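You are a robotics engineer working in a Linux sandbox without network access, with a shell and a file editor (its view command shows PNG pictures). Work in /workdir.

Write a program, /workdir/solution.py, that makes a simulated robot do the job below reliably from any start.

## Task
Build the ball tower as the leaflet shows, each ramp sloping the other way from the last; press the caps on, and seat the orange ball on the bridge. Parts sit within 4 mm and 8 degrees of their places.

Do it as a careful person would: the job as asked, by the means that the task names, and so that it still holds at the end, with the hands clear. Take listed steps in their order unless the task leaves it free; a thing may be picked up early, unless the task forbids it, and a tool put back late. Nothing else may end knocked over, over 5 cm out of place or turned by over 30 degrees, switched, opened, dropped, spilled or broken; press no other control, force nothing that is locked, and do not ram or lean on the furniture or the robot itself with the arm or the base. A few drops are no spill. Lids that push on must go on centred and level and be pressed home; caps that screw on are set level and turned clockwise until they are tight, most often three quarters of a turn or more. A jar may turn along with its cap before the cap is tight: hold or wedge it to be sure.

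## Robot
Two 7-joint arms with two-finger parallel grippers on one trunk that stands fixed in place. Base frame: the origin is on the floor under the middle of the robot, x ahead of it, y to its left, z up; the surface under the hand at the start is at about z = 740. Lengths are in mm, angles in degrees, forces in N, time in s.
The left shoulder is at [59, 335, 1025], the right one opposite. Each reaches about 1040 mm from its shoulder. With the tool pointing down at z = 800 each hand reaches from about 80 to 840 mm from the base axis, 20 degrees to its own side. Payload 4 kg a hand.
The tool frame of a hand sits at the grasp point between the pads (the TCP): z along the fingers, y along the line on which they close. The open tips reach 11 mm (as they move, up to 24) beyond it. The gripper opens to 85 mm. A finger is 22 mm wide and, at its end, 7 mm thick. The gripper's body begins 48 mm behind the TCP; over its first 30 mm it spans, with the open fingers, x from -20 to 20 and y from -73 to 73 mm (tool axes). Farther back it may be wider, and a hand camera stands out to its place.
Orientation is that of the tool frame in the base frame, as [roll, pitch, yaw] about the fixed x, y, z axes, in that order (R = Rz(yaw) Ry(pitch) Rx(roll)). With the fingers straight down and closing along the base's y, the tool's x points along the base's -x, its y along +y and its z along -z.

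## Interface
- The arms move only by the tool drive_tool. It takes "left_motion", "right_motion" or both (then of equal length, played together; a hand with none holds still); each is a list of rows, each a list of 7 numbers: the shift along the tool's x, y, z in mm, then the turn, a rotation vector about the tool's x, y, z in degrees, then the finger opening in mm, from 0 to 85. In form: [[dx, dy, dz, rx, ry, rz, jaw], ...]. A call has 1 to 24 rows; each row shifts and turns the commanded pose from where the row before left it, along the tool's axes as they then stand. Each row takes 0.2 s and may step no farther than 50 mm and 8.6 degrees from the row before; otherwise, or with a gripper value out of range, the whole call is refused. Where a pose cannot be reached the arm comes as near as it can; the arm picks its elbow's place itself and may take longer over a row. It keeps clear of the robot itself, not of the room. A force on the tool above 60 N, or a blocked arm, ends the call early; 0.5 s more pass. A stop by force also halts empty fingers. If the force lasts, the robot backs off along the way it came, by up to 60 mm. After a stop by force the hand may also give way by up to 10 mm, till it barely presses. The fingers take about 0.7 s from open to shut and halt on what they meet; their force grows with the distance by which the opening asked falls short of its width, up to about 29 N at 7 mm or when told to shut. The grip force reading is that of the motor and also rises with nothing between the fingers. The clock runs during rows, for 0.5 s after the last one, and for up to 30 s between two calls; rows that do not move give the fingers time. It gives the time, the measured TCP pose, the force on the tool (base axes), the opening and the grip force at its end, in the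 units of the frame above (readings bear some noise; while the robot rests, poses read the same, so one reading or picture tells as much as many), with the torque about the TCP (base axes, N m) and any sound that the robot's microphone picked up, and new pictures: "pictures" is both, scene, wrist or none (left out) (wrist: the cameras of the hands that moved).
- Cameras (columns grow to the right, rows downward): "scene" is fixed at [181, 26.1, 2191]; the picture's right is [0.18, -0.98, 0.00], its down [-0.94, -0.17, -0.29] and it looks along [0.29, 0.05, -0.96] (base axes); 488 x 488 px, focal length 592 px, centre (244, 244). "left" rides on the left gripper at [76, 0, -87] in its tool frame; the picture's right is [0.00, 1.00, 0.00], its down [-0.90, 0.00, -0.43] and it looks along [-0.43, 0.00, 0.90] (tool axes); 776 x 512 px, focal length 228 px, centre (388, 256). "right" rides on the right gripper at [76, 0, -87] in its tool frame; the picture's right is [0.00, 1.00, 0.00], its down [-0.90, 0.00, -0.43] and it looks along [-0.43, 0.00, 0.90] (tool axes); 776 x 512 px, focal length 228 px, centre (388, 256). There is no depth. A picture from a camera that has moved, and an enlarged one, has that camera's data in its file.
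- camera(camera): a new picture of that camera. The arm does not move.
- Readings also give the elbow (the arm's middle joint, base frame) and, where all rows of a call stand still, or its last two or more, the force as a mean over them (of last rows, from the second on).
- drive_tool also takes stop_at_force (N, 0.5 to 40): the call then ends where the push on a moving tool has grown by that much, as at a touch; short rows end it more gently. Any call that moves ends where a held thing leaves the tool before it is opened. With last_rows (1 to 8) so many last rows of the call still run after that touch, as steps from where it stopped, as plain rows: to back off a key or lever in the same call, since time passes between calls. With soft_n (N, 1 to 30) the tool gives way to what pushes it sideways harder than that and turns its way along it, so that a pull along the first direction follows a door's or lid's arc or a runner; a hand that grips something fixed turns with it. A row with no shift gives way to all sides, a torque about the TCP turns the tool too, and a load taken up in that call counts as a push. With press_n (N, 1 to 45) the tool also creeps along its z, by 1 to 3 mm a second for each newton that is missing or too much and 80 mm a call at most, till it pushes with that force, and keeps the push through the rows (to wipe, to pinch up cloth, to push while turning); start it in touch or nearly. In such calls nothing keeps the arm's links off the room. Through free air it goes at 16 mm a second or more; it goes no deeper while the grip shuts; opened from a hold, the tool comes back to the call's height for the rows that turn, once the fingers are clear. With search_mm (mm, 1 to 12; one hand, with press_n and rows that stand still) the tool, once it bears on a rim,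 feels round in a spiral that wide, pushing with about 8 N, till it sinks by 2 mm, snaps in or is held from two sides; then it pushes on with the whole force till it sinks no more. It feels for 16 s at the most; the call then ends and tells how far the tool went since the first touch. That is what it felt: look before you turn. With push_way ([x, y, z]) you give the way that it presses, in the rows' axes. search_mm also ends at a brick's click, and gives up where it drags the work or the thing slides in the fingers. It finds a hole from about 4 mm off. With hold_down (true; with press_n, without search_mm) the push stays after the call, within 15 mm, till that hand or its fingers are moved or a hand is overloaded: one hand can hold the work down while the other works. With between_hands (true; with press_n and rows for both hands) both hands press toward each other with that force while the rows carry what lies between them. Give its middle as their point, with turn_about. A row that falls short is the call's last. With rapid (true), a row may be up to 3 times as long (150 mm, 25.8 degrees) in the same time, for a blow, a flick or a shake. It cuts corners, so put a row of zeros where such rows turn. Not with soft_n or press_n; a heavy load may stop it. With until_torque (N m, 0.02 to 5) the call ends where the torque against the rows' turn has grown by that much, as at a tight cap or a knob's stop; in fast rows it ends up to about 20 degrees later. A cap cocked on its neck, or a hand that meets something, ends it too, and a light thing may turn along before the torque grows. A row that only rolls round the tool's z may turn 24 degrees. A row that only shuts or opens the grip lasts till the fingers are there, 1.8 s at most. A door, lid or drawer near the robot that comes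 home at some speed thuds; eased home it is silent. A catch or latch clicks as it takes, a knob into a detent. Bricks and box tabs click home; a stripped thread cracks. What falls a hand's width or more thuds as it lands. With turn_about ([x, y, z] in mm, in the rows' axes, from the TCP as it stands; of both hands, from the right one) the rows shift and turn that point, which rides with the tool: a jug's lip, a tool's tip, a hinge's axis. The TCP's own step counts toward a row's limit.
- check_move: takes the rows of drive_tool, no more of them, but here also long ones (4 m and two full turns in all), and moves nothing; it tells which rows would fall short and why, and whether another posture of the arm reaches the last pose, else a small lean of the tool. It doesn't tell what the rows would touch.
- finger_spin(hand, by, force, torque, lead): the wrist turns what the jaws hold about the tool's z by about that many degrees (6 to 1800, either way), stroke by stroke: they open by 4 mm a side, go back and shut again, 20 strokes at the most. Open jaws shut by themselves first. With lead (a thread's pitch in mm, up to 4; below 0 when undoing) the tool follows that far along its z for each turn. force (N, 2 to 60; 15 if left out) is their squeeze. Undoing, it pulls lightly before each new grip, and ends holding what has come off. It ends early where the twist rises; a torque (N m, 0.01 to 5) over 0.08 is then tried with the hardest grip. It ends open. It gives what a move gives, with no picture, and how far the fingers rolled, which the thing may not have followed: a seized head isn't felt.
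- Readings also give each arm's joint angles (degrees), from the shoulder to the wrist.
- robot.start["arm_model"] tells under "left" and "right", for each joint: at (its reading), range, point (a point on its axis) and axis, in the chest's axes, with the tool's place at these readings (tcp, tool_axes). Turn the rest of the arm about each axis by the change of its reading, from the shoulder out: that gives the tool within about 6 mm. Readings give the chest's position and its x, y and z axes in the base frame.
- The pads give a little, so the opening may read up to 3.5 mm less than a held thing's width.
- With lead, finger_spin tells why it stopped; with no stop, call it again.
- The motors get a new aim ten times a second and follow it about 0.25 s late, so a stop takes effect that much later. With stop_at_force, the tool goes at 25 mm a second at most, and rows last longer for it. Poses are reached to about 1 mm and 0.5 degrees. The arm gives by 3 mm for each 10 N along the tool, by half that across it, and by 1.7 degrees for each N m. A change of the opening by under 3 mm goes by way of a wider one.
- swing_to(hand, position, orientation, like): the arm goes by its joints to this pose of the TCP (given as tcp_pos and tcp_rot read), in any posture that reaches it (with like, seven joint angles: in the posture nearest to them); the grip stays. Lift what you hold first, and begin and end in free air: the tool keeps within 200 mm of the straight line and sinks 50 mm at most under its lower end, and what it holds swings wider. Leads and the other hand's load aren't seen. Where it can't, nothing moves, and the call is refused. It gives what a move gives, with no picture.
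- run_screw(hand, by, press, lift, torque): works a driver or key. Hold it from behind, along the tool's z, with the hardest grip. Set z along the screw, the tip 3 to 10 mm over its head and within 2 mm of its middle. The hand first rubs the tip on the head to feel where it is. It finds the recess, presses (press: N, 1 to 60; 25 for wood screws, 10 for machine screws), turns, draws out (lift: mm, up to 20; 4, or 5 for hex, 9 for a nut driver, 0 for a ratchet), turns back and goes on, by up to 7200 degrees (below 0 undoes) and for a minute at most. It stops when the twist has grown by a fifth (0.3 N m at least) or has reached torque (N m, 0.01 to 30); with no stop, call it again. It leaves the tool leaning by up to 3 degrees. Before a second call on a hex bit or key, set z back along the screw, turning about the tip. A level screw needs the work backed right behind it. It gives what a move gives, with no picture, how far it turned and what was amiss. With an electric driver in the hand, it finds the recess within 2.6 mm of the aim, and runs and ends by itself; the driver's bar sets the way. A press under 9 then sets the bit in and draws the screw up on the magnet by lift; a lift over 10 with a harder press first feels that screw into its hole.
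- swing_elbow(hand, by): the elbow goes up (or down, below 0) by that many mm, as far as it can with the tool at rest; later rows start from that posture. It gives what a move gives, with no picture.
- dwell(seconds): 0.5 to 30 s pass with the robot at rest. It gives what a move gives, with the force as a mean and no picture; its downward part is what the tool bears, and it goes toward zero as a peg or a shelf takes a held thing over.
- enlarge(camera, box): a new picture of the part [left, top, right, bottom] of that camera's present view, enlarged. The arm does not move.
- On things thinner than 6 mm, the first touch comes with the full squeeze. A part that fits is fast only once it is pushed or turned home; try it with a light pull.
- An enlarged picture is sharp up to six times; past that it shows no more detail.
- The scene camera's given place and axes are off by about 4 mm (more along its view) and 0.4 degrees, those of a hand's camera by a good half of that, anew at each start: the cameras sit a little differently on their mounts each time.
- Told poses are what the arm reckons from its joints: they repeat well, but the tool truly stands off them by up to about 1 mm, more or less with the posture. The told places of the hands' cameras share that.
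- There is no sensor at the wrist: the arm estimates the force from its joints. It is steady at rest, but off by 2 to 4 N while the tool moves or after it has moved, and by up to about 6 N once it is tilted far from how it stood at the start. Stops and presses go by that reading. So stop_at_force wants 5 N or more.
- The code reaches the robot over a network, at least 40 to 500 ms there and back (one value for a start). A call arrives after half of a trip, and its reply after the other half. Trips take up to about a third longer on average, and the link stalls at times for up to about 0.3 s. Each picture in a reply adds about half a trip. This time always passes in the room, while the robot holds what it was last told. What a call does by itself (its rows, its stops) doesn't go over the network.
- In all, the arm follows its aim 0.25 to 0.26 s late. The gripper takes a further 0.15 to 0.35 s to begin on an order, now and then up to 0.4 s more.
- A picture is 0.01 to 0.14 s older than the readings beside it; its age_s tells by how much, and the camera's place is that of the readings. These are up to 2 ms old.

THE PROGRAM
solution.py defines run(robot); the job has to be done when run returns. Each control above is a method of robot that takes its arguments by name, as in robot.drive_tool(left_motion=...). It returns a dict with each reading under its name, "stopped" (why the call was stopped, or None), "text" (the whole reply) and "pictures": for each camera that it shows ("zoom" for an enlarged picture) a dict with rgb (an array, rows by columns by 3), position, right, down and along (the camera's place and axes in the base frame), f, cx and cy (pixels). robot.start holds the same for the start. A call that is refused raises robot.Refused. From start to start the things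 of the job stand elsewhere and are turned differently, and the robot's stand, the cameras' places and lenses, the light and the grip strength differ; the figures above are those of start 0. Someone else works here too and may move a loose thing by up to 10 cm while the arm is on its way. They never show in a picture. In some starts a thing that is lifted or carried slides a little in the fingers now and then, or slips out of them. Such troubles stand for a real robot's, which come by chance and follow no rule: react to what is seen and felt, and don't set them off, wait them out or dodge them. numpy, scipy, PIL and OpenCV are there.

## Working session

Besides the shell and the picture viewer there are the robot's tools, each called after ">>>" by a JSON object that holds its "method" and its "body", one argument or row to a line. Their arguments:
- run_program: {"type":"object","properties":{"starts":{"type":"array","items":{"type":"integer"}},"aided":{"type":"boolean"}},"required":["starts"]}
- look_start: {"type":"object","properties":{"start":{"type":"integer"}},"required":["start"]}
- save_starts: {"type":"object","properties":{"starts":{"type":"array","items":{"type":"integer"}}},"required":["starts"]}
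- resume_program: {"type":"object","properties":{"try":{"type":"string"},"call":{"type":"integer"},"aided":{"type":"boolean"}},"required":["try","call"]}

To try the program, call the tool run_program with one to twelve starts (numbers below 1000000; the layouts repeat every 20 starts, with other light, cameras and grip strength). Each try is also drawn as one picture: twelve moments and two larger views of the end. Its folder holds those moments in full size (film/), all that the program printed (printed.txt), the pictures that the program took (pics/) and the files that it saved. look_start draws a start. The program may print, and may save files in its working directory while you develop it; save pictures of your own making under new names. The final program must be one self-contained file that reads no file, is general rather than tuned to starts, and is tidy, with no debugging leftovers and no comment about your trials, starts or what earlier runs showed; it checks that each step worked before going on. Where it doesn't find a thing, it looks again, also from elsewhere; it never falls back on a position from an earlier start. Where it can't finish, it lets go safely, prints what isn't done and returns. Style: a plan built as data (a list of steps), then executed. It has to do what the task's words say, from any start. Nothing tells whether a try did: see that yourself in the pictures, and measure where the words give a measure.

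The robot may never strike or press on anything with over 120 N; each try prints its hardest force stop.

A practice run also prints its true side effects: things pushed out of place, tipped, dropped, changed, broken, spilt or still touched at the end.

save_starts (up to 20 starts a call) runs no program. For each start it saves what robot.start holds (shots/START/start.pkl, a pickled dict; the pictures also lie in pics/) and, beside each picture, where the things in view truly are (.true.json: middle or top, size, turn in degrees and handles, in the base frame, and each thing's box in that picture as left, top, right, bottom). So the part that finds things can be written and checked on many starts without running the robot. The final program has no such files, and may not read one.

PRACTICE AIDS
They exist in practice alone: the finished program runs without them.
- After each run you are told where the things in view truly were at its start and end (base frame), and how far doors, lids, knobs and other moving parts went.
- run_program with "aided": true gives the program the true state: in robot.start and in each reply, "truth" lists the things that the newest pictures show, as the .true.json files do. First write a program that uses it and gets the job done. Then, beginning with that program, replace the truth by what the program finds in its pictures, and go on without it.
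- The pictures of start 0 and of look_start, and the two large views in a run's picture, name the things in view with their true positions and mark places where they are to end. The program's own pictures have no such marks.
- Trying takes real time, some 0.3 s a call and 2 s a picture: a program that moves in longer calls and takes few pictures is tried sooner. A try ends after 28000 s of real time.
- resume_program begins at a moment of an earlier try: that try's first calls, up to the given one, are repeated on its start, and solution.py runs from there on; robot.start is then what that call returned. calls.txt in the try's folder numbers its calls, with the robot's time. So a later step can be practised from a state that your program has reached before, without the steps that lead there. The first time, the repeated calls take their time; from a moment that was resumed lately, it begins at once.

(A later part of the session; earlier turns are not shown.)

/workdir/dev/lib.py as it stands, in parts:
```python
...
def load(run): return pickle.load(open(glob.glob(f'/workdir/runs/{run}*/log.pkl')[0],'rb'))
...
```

```bash
cd /workdir && cat src/80_steps.py src/85_site.py
```

```text
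# ---------------------------------------------------------------- the plan

@dataclass(eq=False)
class Step:
    """One part to be set on the tower, with its seat given on the base."""
    number: int  # on the leaflet
    kind: Kind
    seat: np.ndarray
    on: tuple = ()               # the steps whose parts show where the seat truly is
    swerve: tuple = (0, 0, 0)    # keeps the part off a neighbour on its way down
    hover: float = 30.0          # how high over the seat the part comes in
    plumb: float = 1.5           # how far the part is drawn toward the plumb line once it is on its peg
    slack: float = 2.2           # how far over its seat the part may stop and still be let go
    press: bool = False


def leaflet_steps():
    """The leaflet's steps. Each ramp has its tall end over the low end of the one above."""
    def on_peg(end, height):
        return PEG_ROW @ shift(end * PEG_SPAN, 0, height)

    base = Step(1, BASE, pose())
    steps = [base, Step(2, CATCH, GUIDES @ shift(60.1), (base,), plumb=0),
             Step(2, RUNOUT, GUIDES @ upright(-29.95, 0, 0, 180), (base,), swerve=(1.3, 0, 0), plumb=0)]
    beam = base
    pillars = [Step(3, YELLOW, on_peg(end, 0), (base,), hover=44, plumb=0) for end in (-1, 1)]
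    for level, tall_end in enumerate((1, -1, 1, -1)):
        height = 38 + 44 * level
        beam = Step(4 + 2 * level, RAMP, PEG_ROW @ upright(0, 0, height, 90 - 90 * tall_end), (beam, *pillars))
        steps += [*pillars, beam]
        pillars = [Step(5 + 2 * level, BLUE, on_peg(-tall_end, height + 14), (beam,)),
                   Step(5 + 2 * level, RED, on_peg(tall_end, height + 28), (beam,))]
    bridge = Step(12, BRIDGE, PEG_ROW @ shift(z=214), (beam, *pillars))
    caps = [Step(13, CAP, on_peg(end, 228), (bridge,), slack=4.5, press=True) for end in (-1, 1)]
    ball = Step(14, BALL, bridge.seat @ shift(45, 0, 14.3), (bridge,), plumb=0)
    return [*steps, *pillars, bridge, *caps, ball]


PLAN = leaflet_steps()


# ---------------------------------------------------------------- the site

VIEW_LINES = (580, 580, 470, 660, 380, 530)  # the x from which the table is looked over, after each setback


class Site:
    """What lies where, and how the arms get about in it and look at it."""

    def __init__(self, robot):
        self.arms = [Arm(robot, hand) for hand in HANDS]
        self.room = Room(*find_table(*(arm.first_picture for arm in self.arms)))
        self.calibrated = False
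        self.base = None
        self.loose = []
        self.done = []

    def standing(self, steps):
        return [Part(step.kind, self.base.pose @ step.seat) for step in steps]

    def things(self, but=None):
        return [part for part in self.standing(self.done) + self.loose if part is not but]

    def to_do(self):
        return [step for step in PLAN if step not in self.done]

    def missing(self, kind):
        return KIT[kind] - sum(part.kind is kind for part in self.things())

    def other(self, arm):
        return self.arms[arm is self.arms[0]]

    def home(self, arm):
        return aimed((465, min(self.room.left - 125, 510) if arm.side > 0 else -510, 1110), 0)

    def is_home(self, arm):
        return norm(step_of(inverse(arm.aim) @ self.home(arm))) < 5

    def obstacles(self, arm, parts):
        """What an arm has to keep clear of while the other one is at home."""
        other = self.other(arm)
        return self.room.obstacles(parts, np.vstack(arm_balls(self.home(other), other.elbow_up(self.home(other)))))

    def travel(self, arm, goal, load=None):
        """Takes a hand to a pose by a clear way."""
        other = self.other(arm)
        obstacles = self.room.obstacles(self.things(), np.vstack(arm_balls(other.tool, other.links(other.joints))))
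        for room in (18, 8, 2):
            found = route(arm, arm.aim, arm.joints, goal, obstacles, arm.width if load else arm.jaw, load, room)
            if found:
                return arm.move(found[0])
        raise Trouble(f"the {arm.hand} arm finds no clear way")

    def unwind(self, arm):
        """Lifts a hand over everything that stands on the table and swings it into an easy posture."""
        top = max([TABLE + 100] + [part.skin[:, 2].max() for part in self.things()])
        self.travel(arm, pulled_in(arm, raised(arm.aim, max(top + 110 - arm.aim[2, 3], 0))))
        with suppress(Trouble):
            self.travel(arm, drawn_back(arm, arm.aim))
        arm.swing(aimed((450, 300 * arm.side, 1140), 0))

    def park(self, arm):
        if self.is_home(arm):
            return
        try:
            self.travel(arm, self.home(arm))
        except Trouble:
            self.unwind(arm)
            self.travel(arm, self.home(arm))
        if arm.is_wound_up:
            arm.swing(self.home(arm))
        arm.raise_elbow()

    def pictures_from(self, arm, poses, box=WHOLE_VIEW, points=None):
        """Pictures from those of the poses that the arm can get to, each raised until the hand has room."""
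        self.park(self.other(arm))
        arm.jaw, pictures = 85.0, []
        obstacles = self.obstacles(arm, self.things())
        for tool in poses:
            heights = (pulled_in(arm, raised(tool, z)) for z in np.arange(0, 1160 - tool[2, 3], 30))
            roomy = (at for at in heights if arm.elbow_up(at) is not None
                     and obstacles.gaps(*robot_balls(at, arm.elbow_up(at), arm.jaw)).min() > 18)
            try:
                self.travel(arm, next(roomy))
            except (Trouble, StopIteration):
                trace('skip view', tool[:3, 3])
                continue
            arm.raise_elbow()
            pictures.append(arm.look(box if points is None else arm.box_around(points, 20)))
        return pictures

    def overview(self, arm, x):
        poses = [aimed((x, self.room.middle + arm.side * y, 1100), -90 * arm.side) for y in (426, 246, 56)]
        return self.pictures_from(arm, poses, WIDE_VIEW)

    def close_ups(self, place, radius):
        """Enlarged pictures of a place from three sides."""
        arm = min(self.arms, key=lambda arm: norm(place - arm.shoulder))
        heading = np.degrees(np.arctan2(*(place - arm.shoulder)[1::-1]))
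        above = np.r_[place[:2], min(place[2] + 130 + radius, 1120)]
        poses = [aimed(above, heading + yaw) for yaw in (-90, 0, 90)]
        return self.pictures_from(arm, poses, points=place + circle(radius + 10, 8))

    def calibrate(self, arm):
        heading = np.degrees(np.arctan2(*(self.base.middle - arm.shoulder)[1::-1]))
        poses = [aimed(self.base.middle + 115 * UP, heading + arm.side * yaw, tilt) @ shift(-30)
                 for yaw, tilt in ((-110, 0), (-40, 20), (40, 20), (110, 0))]
        pictures = self.pictures_from(arm, poses)
        if len(pictures) < 2:
            raise Trouble(f"the {arm.hand} camera does not get to see the base")
        arm.mount, self.base.pose, error = calibrated(pictures, self.base)
        trace('calib', arm.hand, len(pictures), step_of(inverse(MOUNT) @ arm.mount), self.base.pose[:3, 3], yaw_of(self.base.pose), error)

    def find_one(self, pictures, kind, known):
        found = find(pictures, self.room.ground, kind, 1, known, 0.4)
        if not found:
            raise Trouble(f"the {kind.name} is not to be seen")
        return found[0]

    def get_to_know(self, x):
        """Finds the leaflet and the base, calibrates the cameras on the base and then finds the parts."""
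        views = {arm: self.overview(arm, x) for arm in self.arms}
        pictures = sum(views.values(), [])
        self.room.find_near_edge(pictures)
        self.room.leaflet = self.find_one(pictures, LEAFLET, [])
        self.base = self.find_one(pictures, BASE, [self.room.leaflet])
        self.done = PLAN[:1]
        for arm in self.arms[::-1]:
            self.calibrate(arm)
            for picture in views[arm]:
                picture.camera = picture.tool @ arm.mount
        self.room.leaflet = refit(pictures, self.room.leaflet, 8)[0]
        self.calibrated = True
        self.take_stock(pictures, KIT)

    def take_stock(self, pictures, kinds, doubts=()):
        """Finds the missing parts of some kinds: first those that stand on the table, then any others.

        Doubts are parts as they were last seen, where only a close look will do.
        """
        for kind in filter(self.missing, kinds):
            found = find(pictures, self.room.ground, kind, self.missing(kind), self.things() + [self.room.leaflet], 0.68)
            self.loose += [part for part in found if not any(is_same(part, doubt) for doubt in doubts)]
        for kind in filter(self.missing, kinds):
            if kind is not RING:
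                places = [(doubt.middle, doubt.heading) for doubt in doubts if doubt.kind is kind]
                places += hints(pictures, self.room.ground, kind, self.things() + [self.room.leaflet])[:self.missing(kind) + 2]
                self.track_down(kind, places)
        trace('stock', len(self.loose), len(self.done))

    def track_down(self, kind, places):
        """Looks closely at places where missing parts of a kind may lie, and takes the best matches."""
        seen = []
        for place, yaw in places:
            if sum(score > (0.75 if kind.round else 0.88) for _, score in seen) < self.missing(kind):
                close_ups = self.close_ups(place, kind.radius)
                part, score = recognise(close_ups, kind, place, yaw, self.things() + [part for part, score in seen if score > 0.75])
                seen.append((part, score))
                for picture in close_ups:
                    trace('  recognise', kind.name, part.middle, round(part.heading), round(lean_of(part.pose)), '%.2f' % score, picture=picture, parts=[part])
                trace('  dump', dump=(close_ups, self, kind.name, place, yaw))
        for part, score in sorted(seen, key=lambda result: -result[1]):
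            twice = any(is_same(part, other) for other in self.things())
            if score > (0.62 if kind.round else 0.82) and self.missing(kind) and not twice:
                self.loose.append(part)

    def is_in_place(self, pictures, step, least):
        part, = self.standing([step])
        others = self.standing(done for done in self.done if done is not step) + self.loose
        (seen,), score = fit(pictures, [part], (4, 4, 2, 1, 1, 2 * (not step.kind.round)), others)
        trace('audit', step.number, step.kind.name, '%.2f' % score, step_of(inverse(part.pose) @ seen.pose))
        return score > least and seen.distance_to(part) < 4.5

    def audit(self, pictures):
        """Takes a step as not done where its part is not seen in place and turns up elsewhere."""
        for step in self.done[:0:-1]:
            if any(step in above.on for above in self.done) or self.is_in_place(pictures, step, 0.7):
                continue
            part, = self.standing([step])
            if not self.is_in_place(self.close_ups(part.middle, part.kind.radius), step, 0.6):
                done, missing = list(self.done), self.missing(step.kind)
                self.done.remove(step)
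                self.take_stock(pictures, [step.kind], [part])
                if self.missing(step.kind) > missing:
                    self.done = done

    def find_base_anew(self, pictures):
        tower = self.standing(self.done)
        (seen,), score = fit(pictures, tower[:1], (6, 6, 0, 0, 0, 2), tower[1:])
        trace('audit base', seen.pose[:3, 3] - self.base.pose[:3, 3], '%.2f' % score)
        if score < 0.5:
            self.base = self.find_one(pictures, BASE, [self.room.leaflet])
        elif seen.distance_to(self.base) > 2:
            self.base = seen

    def note_seated(self):
        """Takes the steps as done whose parts turn out to sit on their seats."""
        for step, part in itertools.product(self.to_do(), list(self.loose)):
            ready = step not in self.done and not step.press and all(below in self.done for below in step.on)
            if ready and part.kind is step.kind and not part.fallen and part.distance_to(*self.standing([step])) < 3:
                self.loose.remove(part)
                self.done.append(step)

    def look_again(self, x):
        for arm in self.arms:
            self.park(arm)
        pictures = sum((self.overview(arm, x) for arm in self.arms), [])
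        trace('dump', dump=(pictures, self))
        self.find_base_anew(pictures)
        doubts, self.loose = [part for part in self.loose if part.astray or part.doubtful], []
        self.take_stock(pictures, KIT, doubts)
        self.audit(pictures)
        self.note_seated()
        for picture in pictures:
            trace('view', picture=picture, parts=self.things())

    def free_spots(self, kind):
        """Places on the table with room all round a part, those between the arms first."""
        crowd, tower = self.room.obstacles(self.things()), self.room.obstacles(self.standing(PLAN[3:]))
        places = corners(np.arange(310, 700, 35), np.arange(self.room.right + 100, self.room.left - 100, 35), [TABLE])
        for place in sorted(places, key=lambda place: norm(place[:2] - (430, self.room.middle / 2))):
            for yaw in (0,) if kind.round else (90, -90, 0, 180):
                points = apply(upright(*place, yaw), kind.skin)
                balls = np.c_[points, np.full(len(points), 15)]
                if (points[:, 0].min() > self.room.ground[0, 0, 0] + 30 and crowd.gaps(balls)[1:].min() > 25
                        and tower.gaps(balls + (0, 0, 0, 60))[1:].min() > 20):
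                    yield upright(*place, yaw)
```

```bash
cd /workdir && cat src/90_build.py dev/trace.py
```

```text
# ---------------------------------------------------------------- building

class Builder(Site):
    """Carries out the steps, checks each, and puts right what goes wrong."""

    def __init__(self, robot):
        super().__init__(robot)
        self.sure = 0.75  # the share of a part's edges that a close look has to show
        self.misses = []  # the tool's poses at grasps that failed

    def choose(self, parts, seat, things, hover=30):
        """The easiest way among some things to bring one of the parts to a seat, or None."""
        def cost(move):
            return move.cost + 10 * sum(norm(step_of(inverse(miss) @ move.tool)) < 10 for miss in self.misses)

        options = sorted((move for arm in self.arms for move in moves(arm, parts, seat, self.obstacles(arm, things))), key=cost)
        return next((move for move in options[:6] + options[6:60:5] if self.is_feasible(move, things, hover)), None)

    def is_feasible(self, move, things, hover):
        arm, end, load = move.arm, move.end.tool, Part(move.part.kind, inverse(move.grasp))
        others = self.obstacles(arm, [thing for thing in things if thing is not move.part])
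        if others.gaps(*(load_balls(at, load) for at in between(move.tool, move.above, 12))).min() < -4:
            return False
        there = route(arm, arm.aim, arm.joints, overlook(move.tool), self.obstacles(arm, things), move.start.opening)
        lifted = there and arm.postures(there[1], [move.above, move.tool, move.above])
        across = lifted and route(arm, move.above, lifted[-1][0], seat_view(arm, end, load.kind, hover), others, move.width, load)
        return bool(across and arm.postures(across[1], [raised(end, 15), end, raised(end, LIFT), overlook(end)]))

    def effort(self, part):
        """The cost of taking a part from where it stands for the last step that needs its kind."""
        last = [step for step in PLAN if step.kind is part.kind][-1]
        move = self.choose([part], self.base.pose @ last.seat, self.standing(PLAN[:PLAN.index(last)]) + [part])
        return move.cost if move else np.inf

    # ------------------------------------------------------------ moving one part

    def pick(self, move):
        """Looks closely at the part, takes it and lifts it; gives the part as it sits in the tool's frame."""
        arm, part = move.arm, move.part
        self.park(self.other(arm))
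        arm.jaw = float(move.start.opening)
        self.travel(arm, overlook(move.tool))
        picture = arm.look(arm.box_around(part.skin, 25))
        seen, score = refit([picture], part, 8 if not part.fallen else 4, self.things(but=part))
        seen, score = flat_or_propped([picture], seen, score, self.things(but=part))
        trace('pick', part.kind.name, seen.pose[:3, 3] - part.pose[:3, 3], 'match %.2f' % score, picture=picture, parts=[seen])
        if score < self.sure:
            part.doubtful = True
            raise Trouble(f"the {part.kind.name} is not where it was")
        part.pose = seen.pose
        arm.go(move.above)
        if not arm.feel(move.tool, force=9) or arm.tool[2, 3] < move.tool[2, 3] + 2:
            arm.grip(0)
        trace('width', arm.width)
        if not arm.is_holding or not -4.5 < arm.width - move.width < 3:
            self.misses.append(move.tool)
            arm.grip(move.start.opening)
            arm.go(move.above)
            raise Trouble(f"the fingers did not get hold of the {part.kind.name}")
        self.loose.remove(part)
        lag = step_of(inverse(arm.tool) @ move.tool) * (1, 0, 1, 0, 1, 0)  # the jaws centre the part in the other ways
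        arm.go(move.above)
        return Part(part.kind, nudge(lag) @ inverse(move.grasp))

    def measure_held(self, picture, held):
        """The part in the fingers where a picture shows it, as it was taken or slid and tipped; else None."""
        part = Part(held.kind, picture.tool @ held.pose)
        frame = upright(*apply(picture.tool, (0, 0, 15)), bearing_of(picture.tool)[0])
        tip = 4.0 * (held.kind is not BALL)
        (kept,), score = fit([picture], [part], (0.5, 1.2, 2.5, 0.4, tip / 4, 0.5), (), frame)
        for drop in np.arange(-7, held.kind.height - 6, 10):
            if score < 0.9:
                slid = [Part(part.kind, raised(part.pose, -drop))]
                slid, _ = fit([picture], slid, (1, 1.2, 6, 0.4, 4 * tip, 0.5), (), frame)
                (slid,), slid_score = fit([picture], slid, (0.4, 0.7, 2, 0.4, tip / 2, 0.5), (), frame)
                if slid_score > max(score + 0.08, self.sure):
                    kept, score = slid, slid_score
        trace('held', step_of(inverse(frame) @ kept.pose @ inverse(part.pose) @ frame), '%.2f' % score, dump=(picture, held))
        return kept if score > self.sure - 0.25 else None

    def measure_seat(self, picture, step, goal, in_hand):
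        """The goal, moved along with the parts that it rests on to where a picture shows them."""
        supports = self.standing(step.on)
        others = self.standing(done for done in self.done if done not in step.on) + [in_hand]
        for reach in (5, 15):
            seen, score = fit([picture], supports, (reach, reach, 1, 0, 0, reach / 4), others, upright(*goal[:3, 3]))
            trace('seat', (seen[0].pose @ inverse(supports[0].pose) @ goal - goal)[:3, 3], '%.2f' % score, picture=picture, parts=[in_hand] + seen)
            if score > self.sure - 0.1:
                return seen[0].pose @ inverse(supports[0].pose) @ goal
        raise Trouble(f"the seat of the {step.kind.name} is not where it was")

    def set_down(self, arm, held, goal, step):
        """Measures the part in the fingers and its seat, and lowers it until it sits; gives its pose there."""
        for _ in range(4):
            self.travel(arm, seat_view(arm, goal @ inverse(held.pose), held.kind, step.hover), held)
            if not arm.is_holding:
                raise Trouble(f"the {held.kind.name} has left the fingers")
            picture = arm.look(arm.box_around(np.vstack([apply(arm.tool, held.skin), apply(goal, held.kind.skin)]), 30))
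            in_hand = self.measure_held(picture, held)
            if in_hand:
                held.pose = inverse(picture.tool) @ in_hand.pose
            elif step.on:
                raise Trouble(f"the {held.kind.name} does not sit well in the fingers")
            found = self.measure_seat(picture, step, goal, in_hand) if step.on else goal
            lean = (found - goal)[:2, 3]
            entry = shift(*found[:3, :3] @ step.swerve) @ found @ inverse(held.pose)
            tool = shift(*-lean * step.plumb / max(norm(lean), 1.5)) @ found @ inverse(held.pose)
            if arm.feel(raised(entry, step.hover), raised(entry, 6), raised(tool, 5), raised(tool, -1.5), force=14):
                if arm.is_holding and arm.tool[2, 3] - tool[2, 3] < 13:  # the hand gives way after a stop
                    arm.feel(raised(tool, min(step.slack - 2, 2)), force=10)
            trace('down', step_of(inverse(tool) @ arm.tool), arm.force, arm.width)
            if not arm.is_holding:
                raise Trouble(f"the {held.kind.name} has left the fingers")
            if arm.tool[2, 3] - tool[2, 3] < step.slack:
                return found
            arm.go(raised(entry, arm.aim[2, 3] - entry[2, 3] + 25))
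        raise Trouble(f"the {held.kind.name} does not go onto its seat")

    def press_home(self, arm, move, seat, snaps):
        """Presses a cap till it snaps: by its sides first, and else with the shut fingers on its top."""
        tool = arm.aim
        for force in (15, 20, 25):
            if arm.snaps == snaps:
                arm.press(force)
                trace('press', force, step_of(inverse(tool) @ arm.tool), arm.force, arm.snaps)
        arm.go(raised(tool, min(arm.aim[2, 3] - tool[2, 3] + 2, 1)))
        if arm.snaps == snaps:
            arm.grip(move.end.opening)
            on_top = upright(*apply(seat, CAP.height * UP), bearing_of(tool)[0]) @ pinch(0, 0, -bearing_of(tool)[1])
            arm.go(raised(tool, 35))
            arm.grip(0)
            arm.feel(raised(on_top, 12), on_top, force=8)
            arm.press(28)
            arm.go(raised(on_top, 12))
            trace('pressed on top', arm.snaps)

    def let_go(self, arm, release):
        tool = arm.aim
        arm.grip(release)
        arm.go(tool @ shift(z=-25), overlook(tool))

    def check(self, arm, part, reach):
        """The part that was just set down as a close look shows it, if it is within some reach of its place."""
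        picture = arm.look(arm.box_around(part.skin, 25))
        frame = upright(*part.middle, part.heading)
        (seen,), score = fit([picture], [part], (reach, reach, reach, 2, 2, reach), self.things(), frame)
        off = seen.distance_to(part)
        trace('placed', step_of(inverse(frame) @ seen.pose @ inverse(part.pose) @ frame), 'off %.1f' % off, '%.2f' % score, picture=picture, parts=[seen])
        if score < self.sure - 0.1 or off > reach:
            self.loose.append(Part(part.kind, seen.pose, doubtful=True))
            raise Trouble(f"the {part.kind.name} does not sit where it should")
        return seen

    def bring(self, move, step):
        """Carries a part to a step's seat; if it cannot be set there, it goes back over where it was."""
        arm = move.arm
        trace('STEP', step.number, step.kind.name, arm.hand, move.part.pose[:2, 3], 'cost %.1f' % move.cost, bearing_of(move.tool), bearing_of(move.end.tool), move.start.opening, move.end.opening, "slanted" * move.start.slanted, move.grasp[:3, 3])
        held, snaps = self.pick(move), arm.snaps
        try:
            seat = self.set_down(arm, held, move.goal, step)
        except Trouble:
            arm.grip(0)
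            if arm.is_holding:
                arm.go(raised(arm.aim, 20))
                sagging = Part(held.kind, inverse(arm.aim) @ raised(arm.aim @ held.pose, -20))
                self.travel(arm, raised(move.above, 20), sagging)
            raise
        if step.press:
            self.press_home(arm, move, seat, snaps)
        self.let_go(arm, move.end.opening)
        return Part(held.kind, seat)

    # ------------------------------------------------------------ making room

    def shift_to(self, move):
        placed = self.bring(move, Step(0, move.part.kind, None, slack=9))
        if placed.fallen and not placed.kind.round:
            self.look_again(VIEW_LINES[0])
        else:
            rotation = turn("z", placed.heading) @ turn("y", 90 * placed.fallen)
            placed = resting(placed.kind, rotation, placed.middle)
            self.loose.append(Part(placed.kind, shift(*(self.check(move.arm, placed, 8).middle - placed.middle)[:2]) @ placed.pose))

    def righting(self, part, spots, things, limit=np.inf):
        """A move that sets a part upright at one of some spots, or tips a wooden one so that it falls upright."""
        for spot in spots:
            roll = np.degrees(np.arctan2(part.pose[2, 1], part.pose[2, 2]))
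            if part.fallen and not part.kind.round:
                seat = resting(part.kind, spot @ turn("x", roll - np.copysign(min(abs(roll), 57), roll)), spot[:3, 3]).pose
            else:
                seat = spot
            move = self.choose([part], seat, things)
            if move and self.effort(Part(part.kind, spot)) < limit:
                return move
        return None

    def laying(self, part, spots):
        """A move that lays a fallen part at one of some spots, turned so that it can be set upright from there."""
        on_side = turn("y", 90) if part.kind.round else turn("x", np.copysign(90, part.pose[2, 1]))
        for spot, yaw in itertools.product(spots, (180, 135, -135, 90, -90) if part.kind.round else (0, 180)):
            laid = resting(part.kind, spot @ turn("z", yaw) @ on_side, spot[:3, 3])
            move = self.choose([part], laid.pose, self.things())
            if move and self.righting(laid, [spot], self.things(but=part) + [laid]):
                return move
        return None

    def rearrange(self, part, limit=np.inf):
        """Moves a part to a handy place on the table, setting it upright; tells whether there was a way."""
        if not any(True for arm in self.arms for _ in holds_within_reach(arm, [part], self.obstacles(arm, self.things()))):
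            return False
        spots = list(itertools.islice(self.free_spots(part.kind), 0, 80, 5))
        move = self.righting(part, spots, self.things(), limit) or part.fallen and self.laying(part, spots)
        if move:
            self.shift_to(move)
        return bool(move)

    def tidy_up(self):
        """Stands the parts that have gone astray back on the table, before the tower grows in the way."""
        for _ in range(6):
            if not any(self.rearrange(part) for part in list(self.loose) if part.astray and part.kind is not RING):
                return

    def clear_around_tower(self):
        """Moves the parts that the tower would put out of reach."""
        for part in list(self.loose):
            near = np.all(np.abs(apply(inverse(self.base.pose @ PEG_ROW), part.middle)[:2]) < (330, 230))
            if near and part.kind not in (RING, CATCH, RUNOUT, YELLOW) and not part.fallen:
                effort = self.effort(part)
                trace('effort', part.kind.name, part.middle, effort)
                if effort > 5:
                    self.rearrange(part, effort - 1.5)

    # ------------------------------------------------------------ the steps

    def carry_out(self, step):
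        for _ in range(5):
            for arm in self.arms:
                if arm.is_wrist_flipped:
                    self.park(arm)
            parts = [part for part in self.loose if part.kind is step.kind]
            if not parts:
                raise Trouble(f"no {step.kind.name} is to be seen")
            standing = [part for part in parts if not part.fallen]
            move = standing and self.choose(standing, self.base.pose @ step.seat, self.things(), step.hover)
            if move:
                self.check(move.arm, self.bring(move, step), 5.5)
                self.done.append(step)
                return
            neighbours = [other for other in self.loose if other.kind not in (step.kind, RING)
                          and min(norm(other.skin[:, None] - part.skin).min() for part in parts) < 30]
            if not any(self.rearrange(part) for part in parts + neighbours):
                break
        raise Trouble(f"no {step.kind.name} is within reach")

    def free_hands(self):
        """Sets down what a hand still holds, opens the hand and lifts it."""
        for arm in self.arms:
            if not self.is_home(arm):
                if arm.is_holding:
                    arm.feel(raised(arm.aim, min(TABLE + 24 - arm.aim[2, 3], 0)), force=8)
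                arm.grip(max(arm.jaw, arm.width + 10, 30))
                with suppress(Trouble):
                    self.travel(arm, pulled_in(arm, raised(arm.aim, np.clip(1100 - arm.aim[2, 3], 0, 40))))

    def get_ready(self, failures):
        """Looks the table over, from another line after each failure, and makes room."""
        if failures:
            self.free_hands()
        if self.calibrated:
            self.look_again(VIEW_LINES[failures])
        else:
            self.get_to_know(VIEW_LINES[failures])
        if failures < 4:
            self.tidy_up()
            self.clear_around_tower()

    def build(self, setbacks):
        """Works through the plan. After a setback it looks the table over and goes on from what it sees."""
        failures = 0
        for _ in range(3 * len(PLAN)):
            self.sure = 0.75 - 0.04 * failures
            try:
                if failures or not self.calibrated:
                    self.get_ready(failures)
                for step in self.to_do()[:1]:
                    self.carry_out(step)
                failures = 0
            except setbacks as setback:
                print(f"Setback: {setback}.")
                trace('TROUBLE', setback)
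                failures += 1
            if failures == len(VIEW_LINES) or not self.to_do():
                return

    def withdraw(self, setbacks):
        if self.to_do():
            with suppress(*setbacks):
                self.free_hands()
        for arm in sorted(self.arms, key=self.is_home):
            with suppress(*setbacks):
                self.park(arm)


def run(robot):
    builder, setbacks = Builder(robot), (Trouble, robot.Refused)
    builder.build(setbacks)
    builder.withdraw(setbacks)
    left = ", ".join(f"{step.kind.name} (step {step.number})" for step in builder.to_do())
    print(f"Not done: {left}." if left else "The tower stands, with its caps on and the ball on the bridge.")


import pickle, time as _time, traceback
np.set_printoptions(precision=1, suppress=True, linewidth=200)
_LOG, _T0, _N = [], _time.time(), [0, 0]
_OUT = open('trace.txt', 'w')
def _plain(x):
    if isinstance(x, Picture): return dict(rgb=x.rgb, tool=x.tool, camera=x.camera, focal=x.focal, centre=x.centre, clear=x.clear, tint0=(x.logs[0, 0, [0, 2]] - x.logs[0, 0, 1] - x.tint[0, 0]))
    if isinstance(x, Part): return (x.kind.name, x.pose)
    if isinstance(x, Step): return PLAN.index(x) if x in PLAN else (x.kind.name, x.seat)
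    if isinstance(x, Site): return dict(room=(x.room.far, x.room.right, x.room.left), leaflet=_plain(x.room.leaflet), base=_plain(x.base), loose=_plain(x.loose), done=_plain(x.done), arms=[(a.aim, a.joints, a.mount) for a in x.arms])
    if isinstance(x, (list, tuple)): return [_plain(y) for y in x]
    return x
def trace(*words, picture=None, parts=(), dump=None):
    tag = ''
    if dump is not None: pickle.dump(_plain(dump), open('d%03d.pkl' % _N[1], 'wb'))
    if picture is not None:
        _N[0] += 1; tag = '[p%d]' % _N[0]
        im = picture.rgb.copy()
        for part in parts:
            o = Outline(picture, [part], [p for p in parts if p is not part]); g = o.gaps(o.pixels) * 1.5 / (0.4 * o.scale).clip(1.5)
            for p, d in zip(o.pixels, g): cv2.circle(im, tuple(int(round(x * 16)) for x in p), 14, (0, 255, 255) if d < 1.5 else (255, 0, 0), -1, cv2.LINE_AA, 4)
        cv2.imwrite('p%03d.jpg' % _N[0], im[..., ::-1])
    print('%4d c%d' % (_time.time() - _T0, _N[1]), *words, tag, file=_OUT, flush=True)
class _Spy:
    def __init__(self, robot): self.robot, self.start, self.Refused = robot, robot.start, robot.Refused
    def __getattr__(self, name):
        def call(**k):
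            _N[1] += 1
            r = getattr(self.robot, name)(**k)
            if r.get('stopped') or 'heard' in r['text'] or 'out of reach' in r['text']: trace('  !', name, (r.get('stopped') or '')[:75], r.get('heard'), r['text'][r['text'].find('out of reach'):][:200].replace('\n', ' '))
            _LOG.append((_N[1], r.get('truth') or [], {k: v for k, v in r.items() if 'tcp' in k or 'width' in k or 'joint' in k or k == 'time'}))
            return r
        return call
_run = run
def run(robot):
    try: _run(_Spy(robot))
    except Exception: print(traceback.format_exc()[-150:]); trace(traceback.format_exc())
    pickle.dump(_LOG, open('truth.pkl', 'wb'))
```

```bash
cd /workdir && ls runs | tail -8; ls runs/024_start191 | head -30; ls runs/024_start191/film; grep -n -E "DROP|TROUBLE|hint|stock" runs/024_start191/trace.txt | tail -30; cat dev/drop.py
```

```text
023_start189
023_start190
024_start185
024_start190
024_start191
024_start192
024_start193
024_start194
calls.txt
d043.pkl
d057.pkl
d071.pkl
d085.pkl
d099.pkl
d114.pkl
d129.pkl
d143.pkl
d157.pkl
d171.pkl
d208.pkl
d228.pkl
d239.pkl
d254.pkl
d269.pkl
d306.pkl
d317.pkl
d332.pkl
d347.pkl
d362.pkl
d376.pkl
d392.pkl
d407.pkl
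d422.pkl
d438.pkl
d452.pkl
d491.pkl
d508.pkl
d525.pkl
00_0s.png
01_36s.png
02_62s.png
03_151s.png
04_190s.png
05_278s.png
06_353s.png
07_500s.png
08_649s.png
09_903s.png
10_1055s.png
11_1191s.png
37: 110 c34 stock 21 1 
43: 342 c34 DROPS [9, 11, 19] 
116: 810 c185 DROP blue pillar [679.2 -54.6 844. ] 4 13 
117: 816 c191 TROUBLE harness drop 
138: 857 c208 stock 13 9 
152: 886 c211 TROUBLE the bridge is not where it was 
171: 922 c228 stock 13 9 
208:1463 c282 DROP ramp [567.6  -1.5 843. ] 6 18 
209:1469 c288 TROUBLE harness drop 
228:1507 c306 stock 11 11 
318:2366 c467 DROP cap [ 627.1  114.  1049.5] 23 25 
319:2371 c473 TROUBLE harness drop 
324:2397 c491 stock 2 19 
334:2398 c491 TROUBLE no cap is to be seen 
339:2423 c508 stock 2 19 
349:2424 c508 TROUBLE no cap is to be seen 
354:2448 c525 stock 2 19 
364:2450 c525 TROUBLE no cap is to be seen 
369:2473 c542 stock 2 19 
380:2487 c549 TROUBLE no cap is to be seen 
385:2511 c566 stock 2 19 
395:2512 c566 TROUBLE no cap is to be seen 

# practice harness: lets go of some parts on the way, to exercise the recovery
_RNG = [None]; _DROPS = set(); _NOW = [None]
_bring, _move = Builder.bring, Arm.move
def _bring2(self, move, step):
    if _RNG[0] is None:
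        _RNG[0] = np.random.default_rng(int(self.base.pose[0, 3] * 1000) % 100000)
        _DROPS.update(DROP_CHOICE(_RNG[0]))
        trace('DROPS', sorted(_DROPS))
    _NOW[0] = PLAN.index(step) if step in PLAN else None
    return _bring(self, move, step)
def _move2(self, path):
    if _NOW[0] in _DROPS and self.is_holding and len(path) > 4:
        _DROPS.discard(_NOW[0])
        k = _RNG[0].integers(1, len(path) - 1)
        poses = [self.aim] + path[:min(k + 2, 24)]
        rows = [[*map(float, step_of(inverse(a) @ b)), 0.0 if i < len(poses) - 4 else self.width + 8] for i, (a, b) in enumerate(zip(poses, poses[1:]))]
        self.read(self.robot.drive_tool(**{f"{self.hand}_motion": rows})); self.aim = self.tool.copy()
        trace('DROP', PLAN[_NOW[0]].kind.name, self.tool[:3, 3], k, len(path))
        self.grip(self.width + 4); self.grip(0)
        raise Trouble('harness drop')
    return _move(self, path)
Builder.bring, Arm.move = _bring2, _move2
def DROP_CHOICE(rng):
    return [int(rng.choice([5, 8, 11, 14])), int(rng.choice([1, 2, 17, 17, 3, 4, 6, 7, 9, 10])), int(rng.choice([12, 13, 15, 16, 18, 18, 19, 19]))]
```

View /workdir/runs/024_start191/film/11_1191s.png

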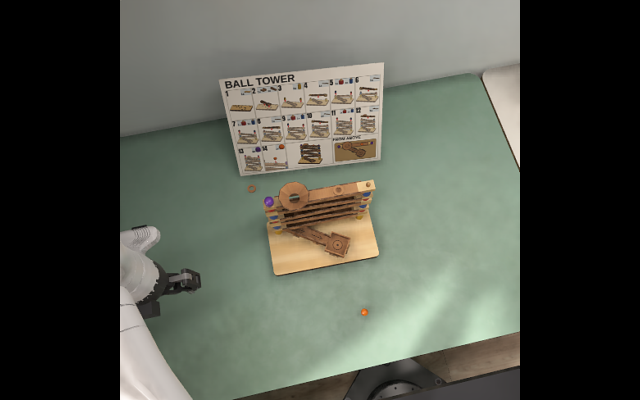

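```bash
cd /workdir && ls runs/024_start191 | grep -v -E "^(p[0-9]|d[0-9])"; cat runs/024_start191/printed.txt | tail; python3 - <<'E'
import pickle
L=pickle.load(open('runs/024_start191/truth.pkl','rb'))
for n,t,r in L:
    if n>455:
        caps=[(x.get('name'),x.get('middle') or x.get('top')) for x in t if 'cap' in str(x.get('name'))]
        if caps: print(n,caps)
E
```

```text
calls.txt
film
film.png
pics
printed.txt
solution.py
trace.txt
truth.pkl
Setback: harness drop.
Setback: the bridge is not where it was.
Setback: harness drop.
Setback: harness drop.
Setback: no cap is to be seen.
Setback: no cap is to be seen.
Setback: no cap is to be seen.
Setback: no cap is to be seen.
Setback: no cap is to be seen.
Not done: cap (step 13), ball (step 14).
```

View /workdir/runs/024_start191/film.png

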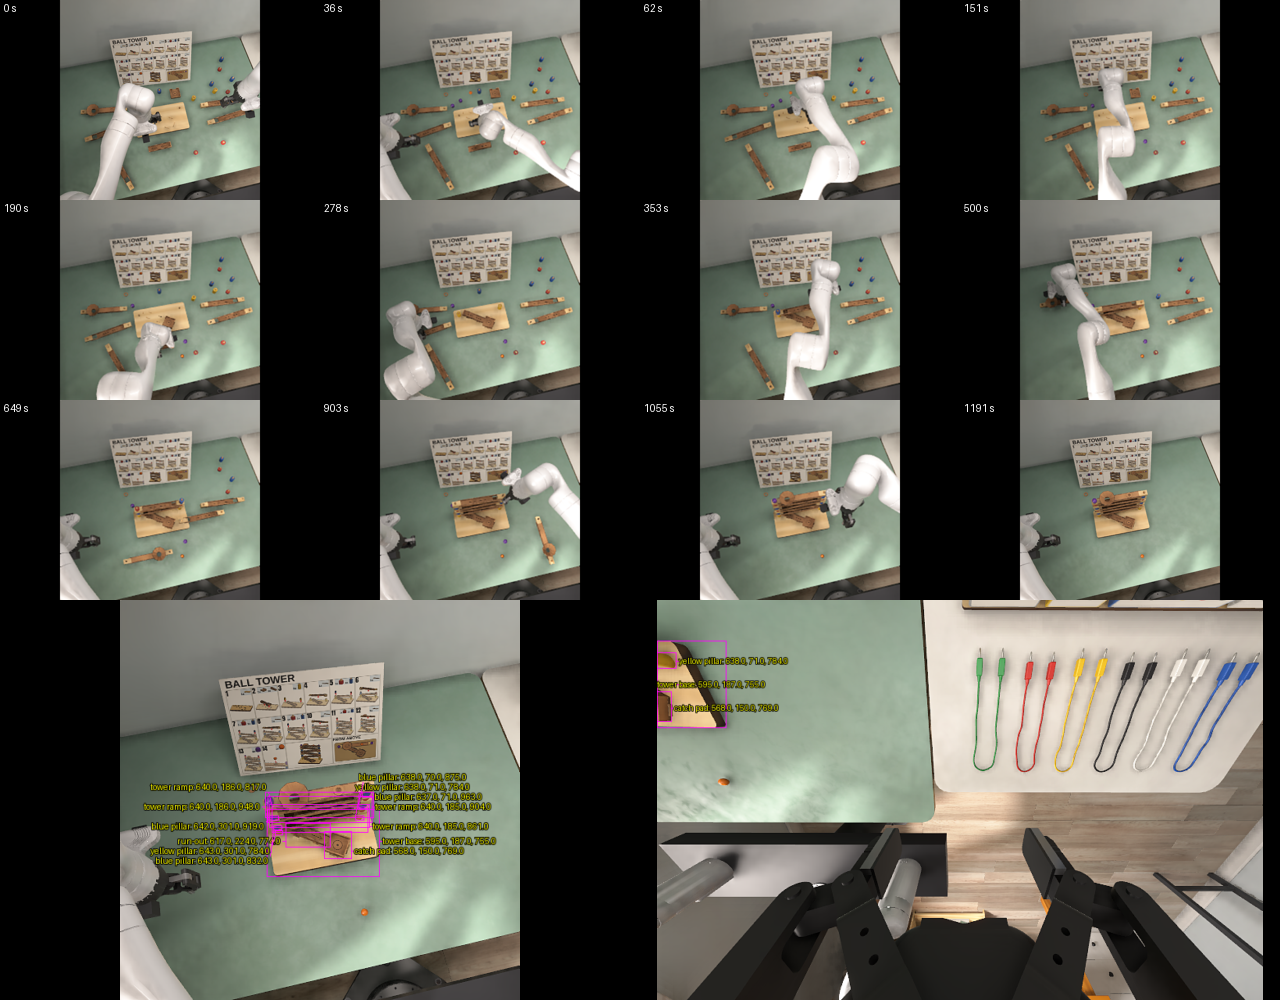

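```bash
cd /workdir && sed -n 305,335p runs/024_start191/trace.txt; sed -n 464,475p runs/024_start191/calls.txt | cut -c1-250
```

```text
2304 c449 width 20.7 
2313 c452 held [ 0.  -0.1 -0.7 -0.   0.1 -0. ] 0.98 
2313 c452 seat [-0.7  0.8 -0.1] 0.99 [p84]
2319 c453 down [ 0.5  0.7  0.3  0.1 -0.3  0. ] [-0.6  0.   2. ] 20.7 
2326 c454   ! drive_tool  snap p 
2326 c454 press 15 [ 0.4  0.8  4.   0.4 -0.3 -0.1] [-0.2  1.1 11.7] 1 
2332 c455   ! drive_tool  pop p 
2341 c456   ! drive_tool  snap p 
2345 c459 placed [ 0.8 -0.3  0.5  0.1  0.1 -0. ] off 1.0 1.00 [p85]
2346 c459 STEP 13 cap left [710.9 330. ] cost 6.9 [-75. -30.   0.] [-76.1 -30.   -0. ] 30.0 26.0  [-1.7  6.3 29.5] 
2350 c461 pick cap [ 0.2 -1.  -0. ] match 0.98 [p86]
2355 c465 width 20.7 
2366 c467   ! drive_tool  thud d 
2366 c467 DROP cap [ 627.1  114.  1049.5] 23 25 
2371 c473 TROUBLE harness drop 
2395 c491 dump 
2395 c491 audit base [-0.2  0.5  0. ] 0.90 
2396 c491   find ball [379.4 120.3] 0 like 0.69 match 0.99 
2396 c491   find loose ring [792.1 357.1] 0 like 0.74 match 0.93 
2397 c491 stock 2 19 
2397 c491 audit 13 cap 0.84 [-0.4  0.4  0.4  0.1 -0.1  0. ] 
2397 c491 audit 2 run-out 0.83 [-0.  -0.3  0.7 -0.1  0.2 -0.2] 
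2397 c491 audit 2 catch pad 0.88 [-0.8 -0.3 -0.2 -0.1 -0.1  0.4] 
2397 c491 view [p87]
2397 c491 view [p88]
2398 c491 view [p89]
2398 c491 view [p90]
2398 c491 view [p91]
2398 c491 view [p92]
2398 c491 TROUBLE no cap is to be seen 
2421 c508 dump 
464 1013.1 s drive_tool
465 1014.0 s drive_tool
466 1015.4 s drive_tool
467 1021.7 s drive_tool
468 1023.4 s drive_tool
469 1024.4 s drive_tool
470 1025.8 s drive_tool
471 1026.7 s drive_tool
472 1027.5 s drive_tool
473 1028.5 s drive_tool
474 1029.8 s drive_tool
475 1030.8 s drive_tool
```

```bash
cd /workdir && for d in runs/02[0-4]_* runs/01[5-9]_*; do echo -n "$d: "; grep -E "snap|pop|press" $d/trace.txt | awk '{ if ($3=="!") printf "%s:%s ", $2, $5; else printf "[%s %s] ", $3, $4 }'; echo; done
```

```text
runs/020_start162: 
runs/020_start163: 
runs/020_start166: 
runs/020_start168: 
runs/020_start169: 
runs/020_start170: 
runs/021_start171: 
runs/021_start172: 
runs/021_start173: 
runs/021_start174: 
runs/021_start177: c462:snap [press 15] c478:snap [press 15] 
runs/021_start178: 
runs/022_start179: c314:snap [press 15] c330:snap [press 15] 
runs/022_start180: c343:snap [press 15] c360:snap [press 15] 
runs/022_start181: c394:snap [press 15] c411:snap [press 15] 
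runs/022_start182: c407:snap [press 15] c423:snap [press 15] 
runs/022_start183: c305:snap [press 15] c322:snap [press 15] 
runs/022_start184: c345:snap [press 15] c362:snap [press 15] 
runs/023_start185: c439:snap [press 15] 
runs/023_start186: c452:snap [press 15] c468:snap [press 15] 
runs/023_start187: c480:snap [press 15] c496:snap [press 15] 
runs/023_start188: c424:snap [press 15] c471:snap [press 15] 
runs/023_start189: c487:snap [press 15] c503:snap [press 15] 
runs/023_start190: 
runs/024_start185: c535:snap [press 15] c552:snap [press 15] 
runs/024_start190: c539:snap [press 15] c556:snap [press 15] 
runs/024_start191: c454:snap [press 15] c455:pop c456:snap 
runs/024_start192: 
runs/024_start193: c491:snap [press 15] c509:snap [press 15] 
runs/024_start194: c546:snap [press 15] c562:snap [press 15] 
runs/015_start142: c323:snap [press 15] c339:snap [press 15] 
runs/015_start148: c300:snap [press 15] c316:snap [press 15] 
runs/015_start150: c329:snap [press 15] c346:snap [press 15] 
runs/015_start151: c323:snap [press 15] 
runs/015_start152: 
runs/015_start153: c297:snap [press 15] c315:snap [press 15] 
runs/016_start143: c296:snap [press 15] c313:snap [press 15] 
runs/016_start144: 
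runs/016_start145: 
runs/016_start146: c343:snap [press 15] c360:snap [press 15] 
runs/016_start151: c336:snap [press 15] c353:snap [press 15] 
runs/016_start152: c347:snap [press 15] c394:snap [press 15] 
runs/016_start154: c382:snap [press 15] c398:snap [press 15] 
runs/016_start155: 
runs/016_start156: c310:snap [press 15] c326:snap [press 15] 
runs/016_start157: c332:snap [press 15] c349:snap [press 15] 
runs/016_start158: c307:snap [press 15] c323:snap [press 15] 
runs/016_start159: c413:snap [press 15] c429:snap [press 15] 
runs/017_start159: 
runs/018_start144: 
runs/018_start145: c294:snap [press 15] c311:snap [press 15] 
runs/018_start155: c318:snap [press 15] c335:snap [press 15] 
runs/018_start156: c292:snap [press 15] c308:snap [press 15] 
runs/018_start159: c339:snap [press 15] c355:snap [press 15] 
runs/018_start160: c296:snap [press 15] c312:snap [press 15] 
runs/018_start161: c297:snap [press 15] c314:snap [press 15] 
runs/018_start167: c348:snap [press 15] c364:snap [press 15] 
runs/019_start144: c359:snap [press 15] c377:snap [press 15] grep: runs/017_start159/trace.txt: No such file or directory
```

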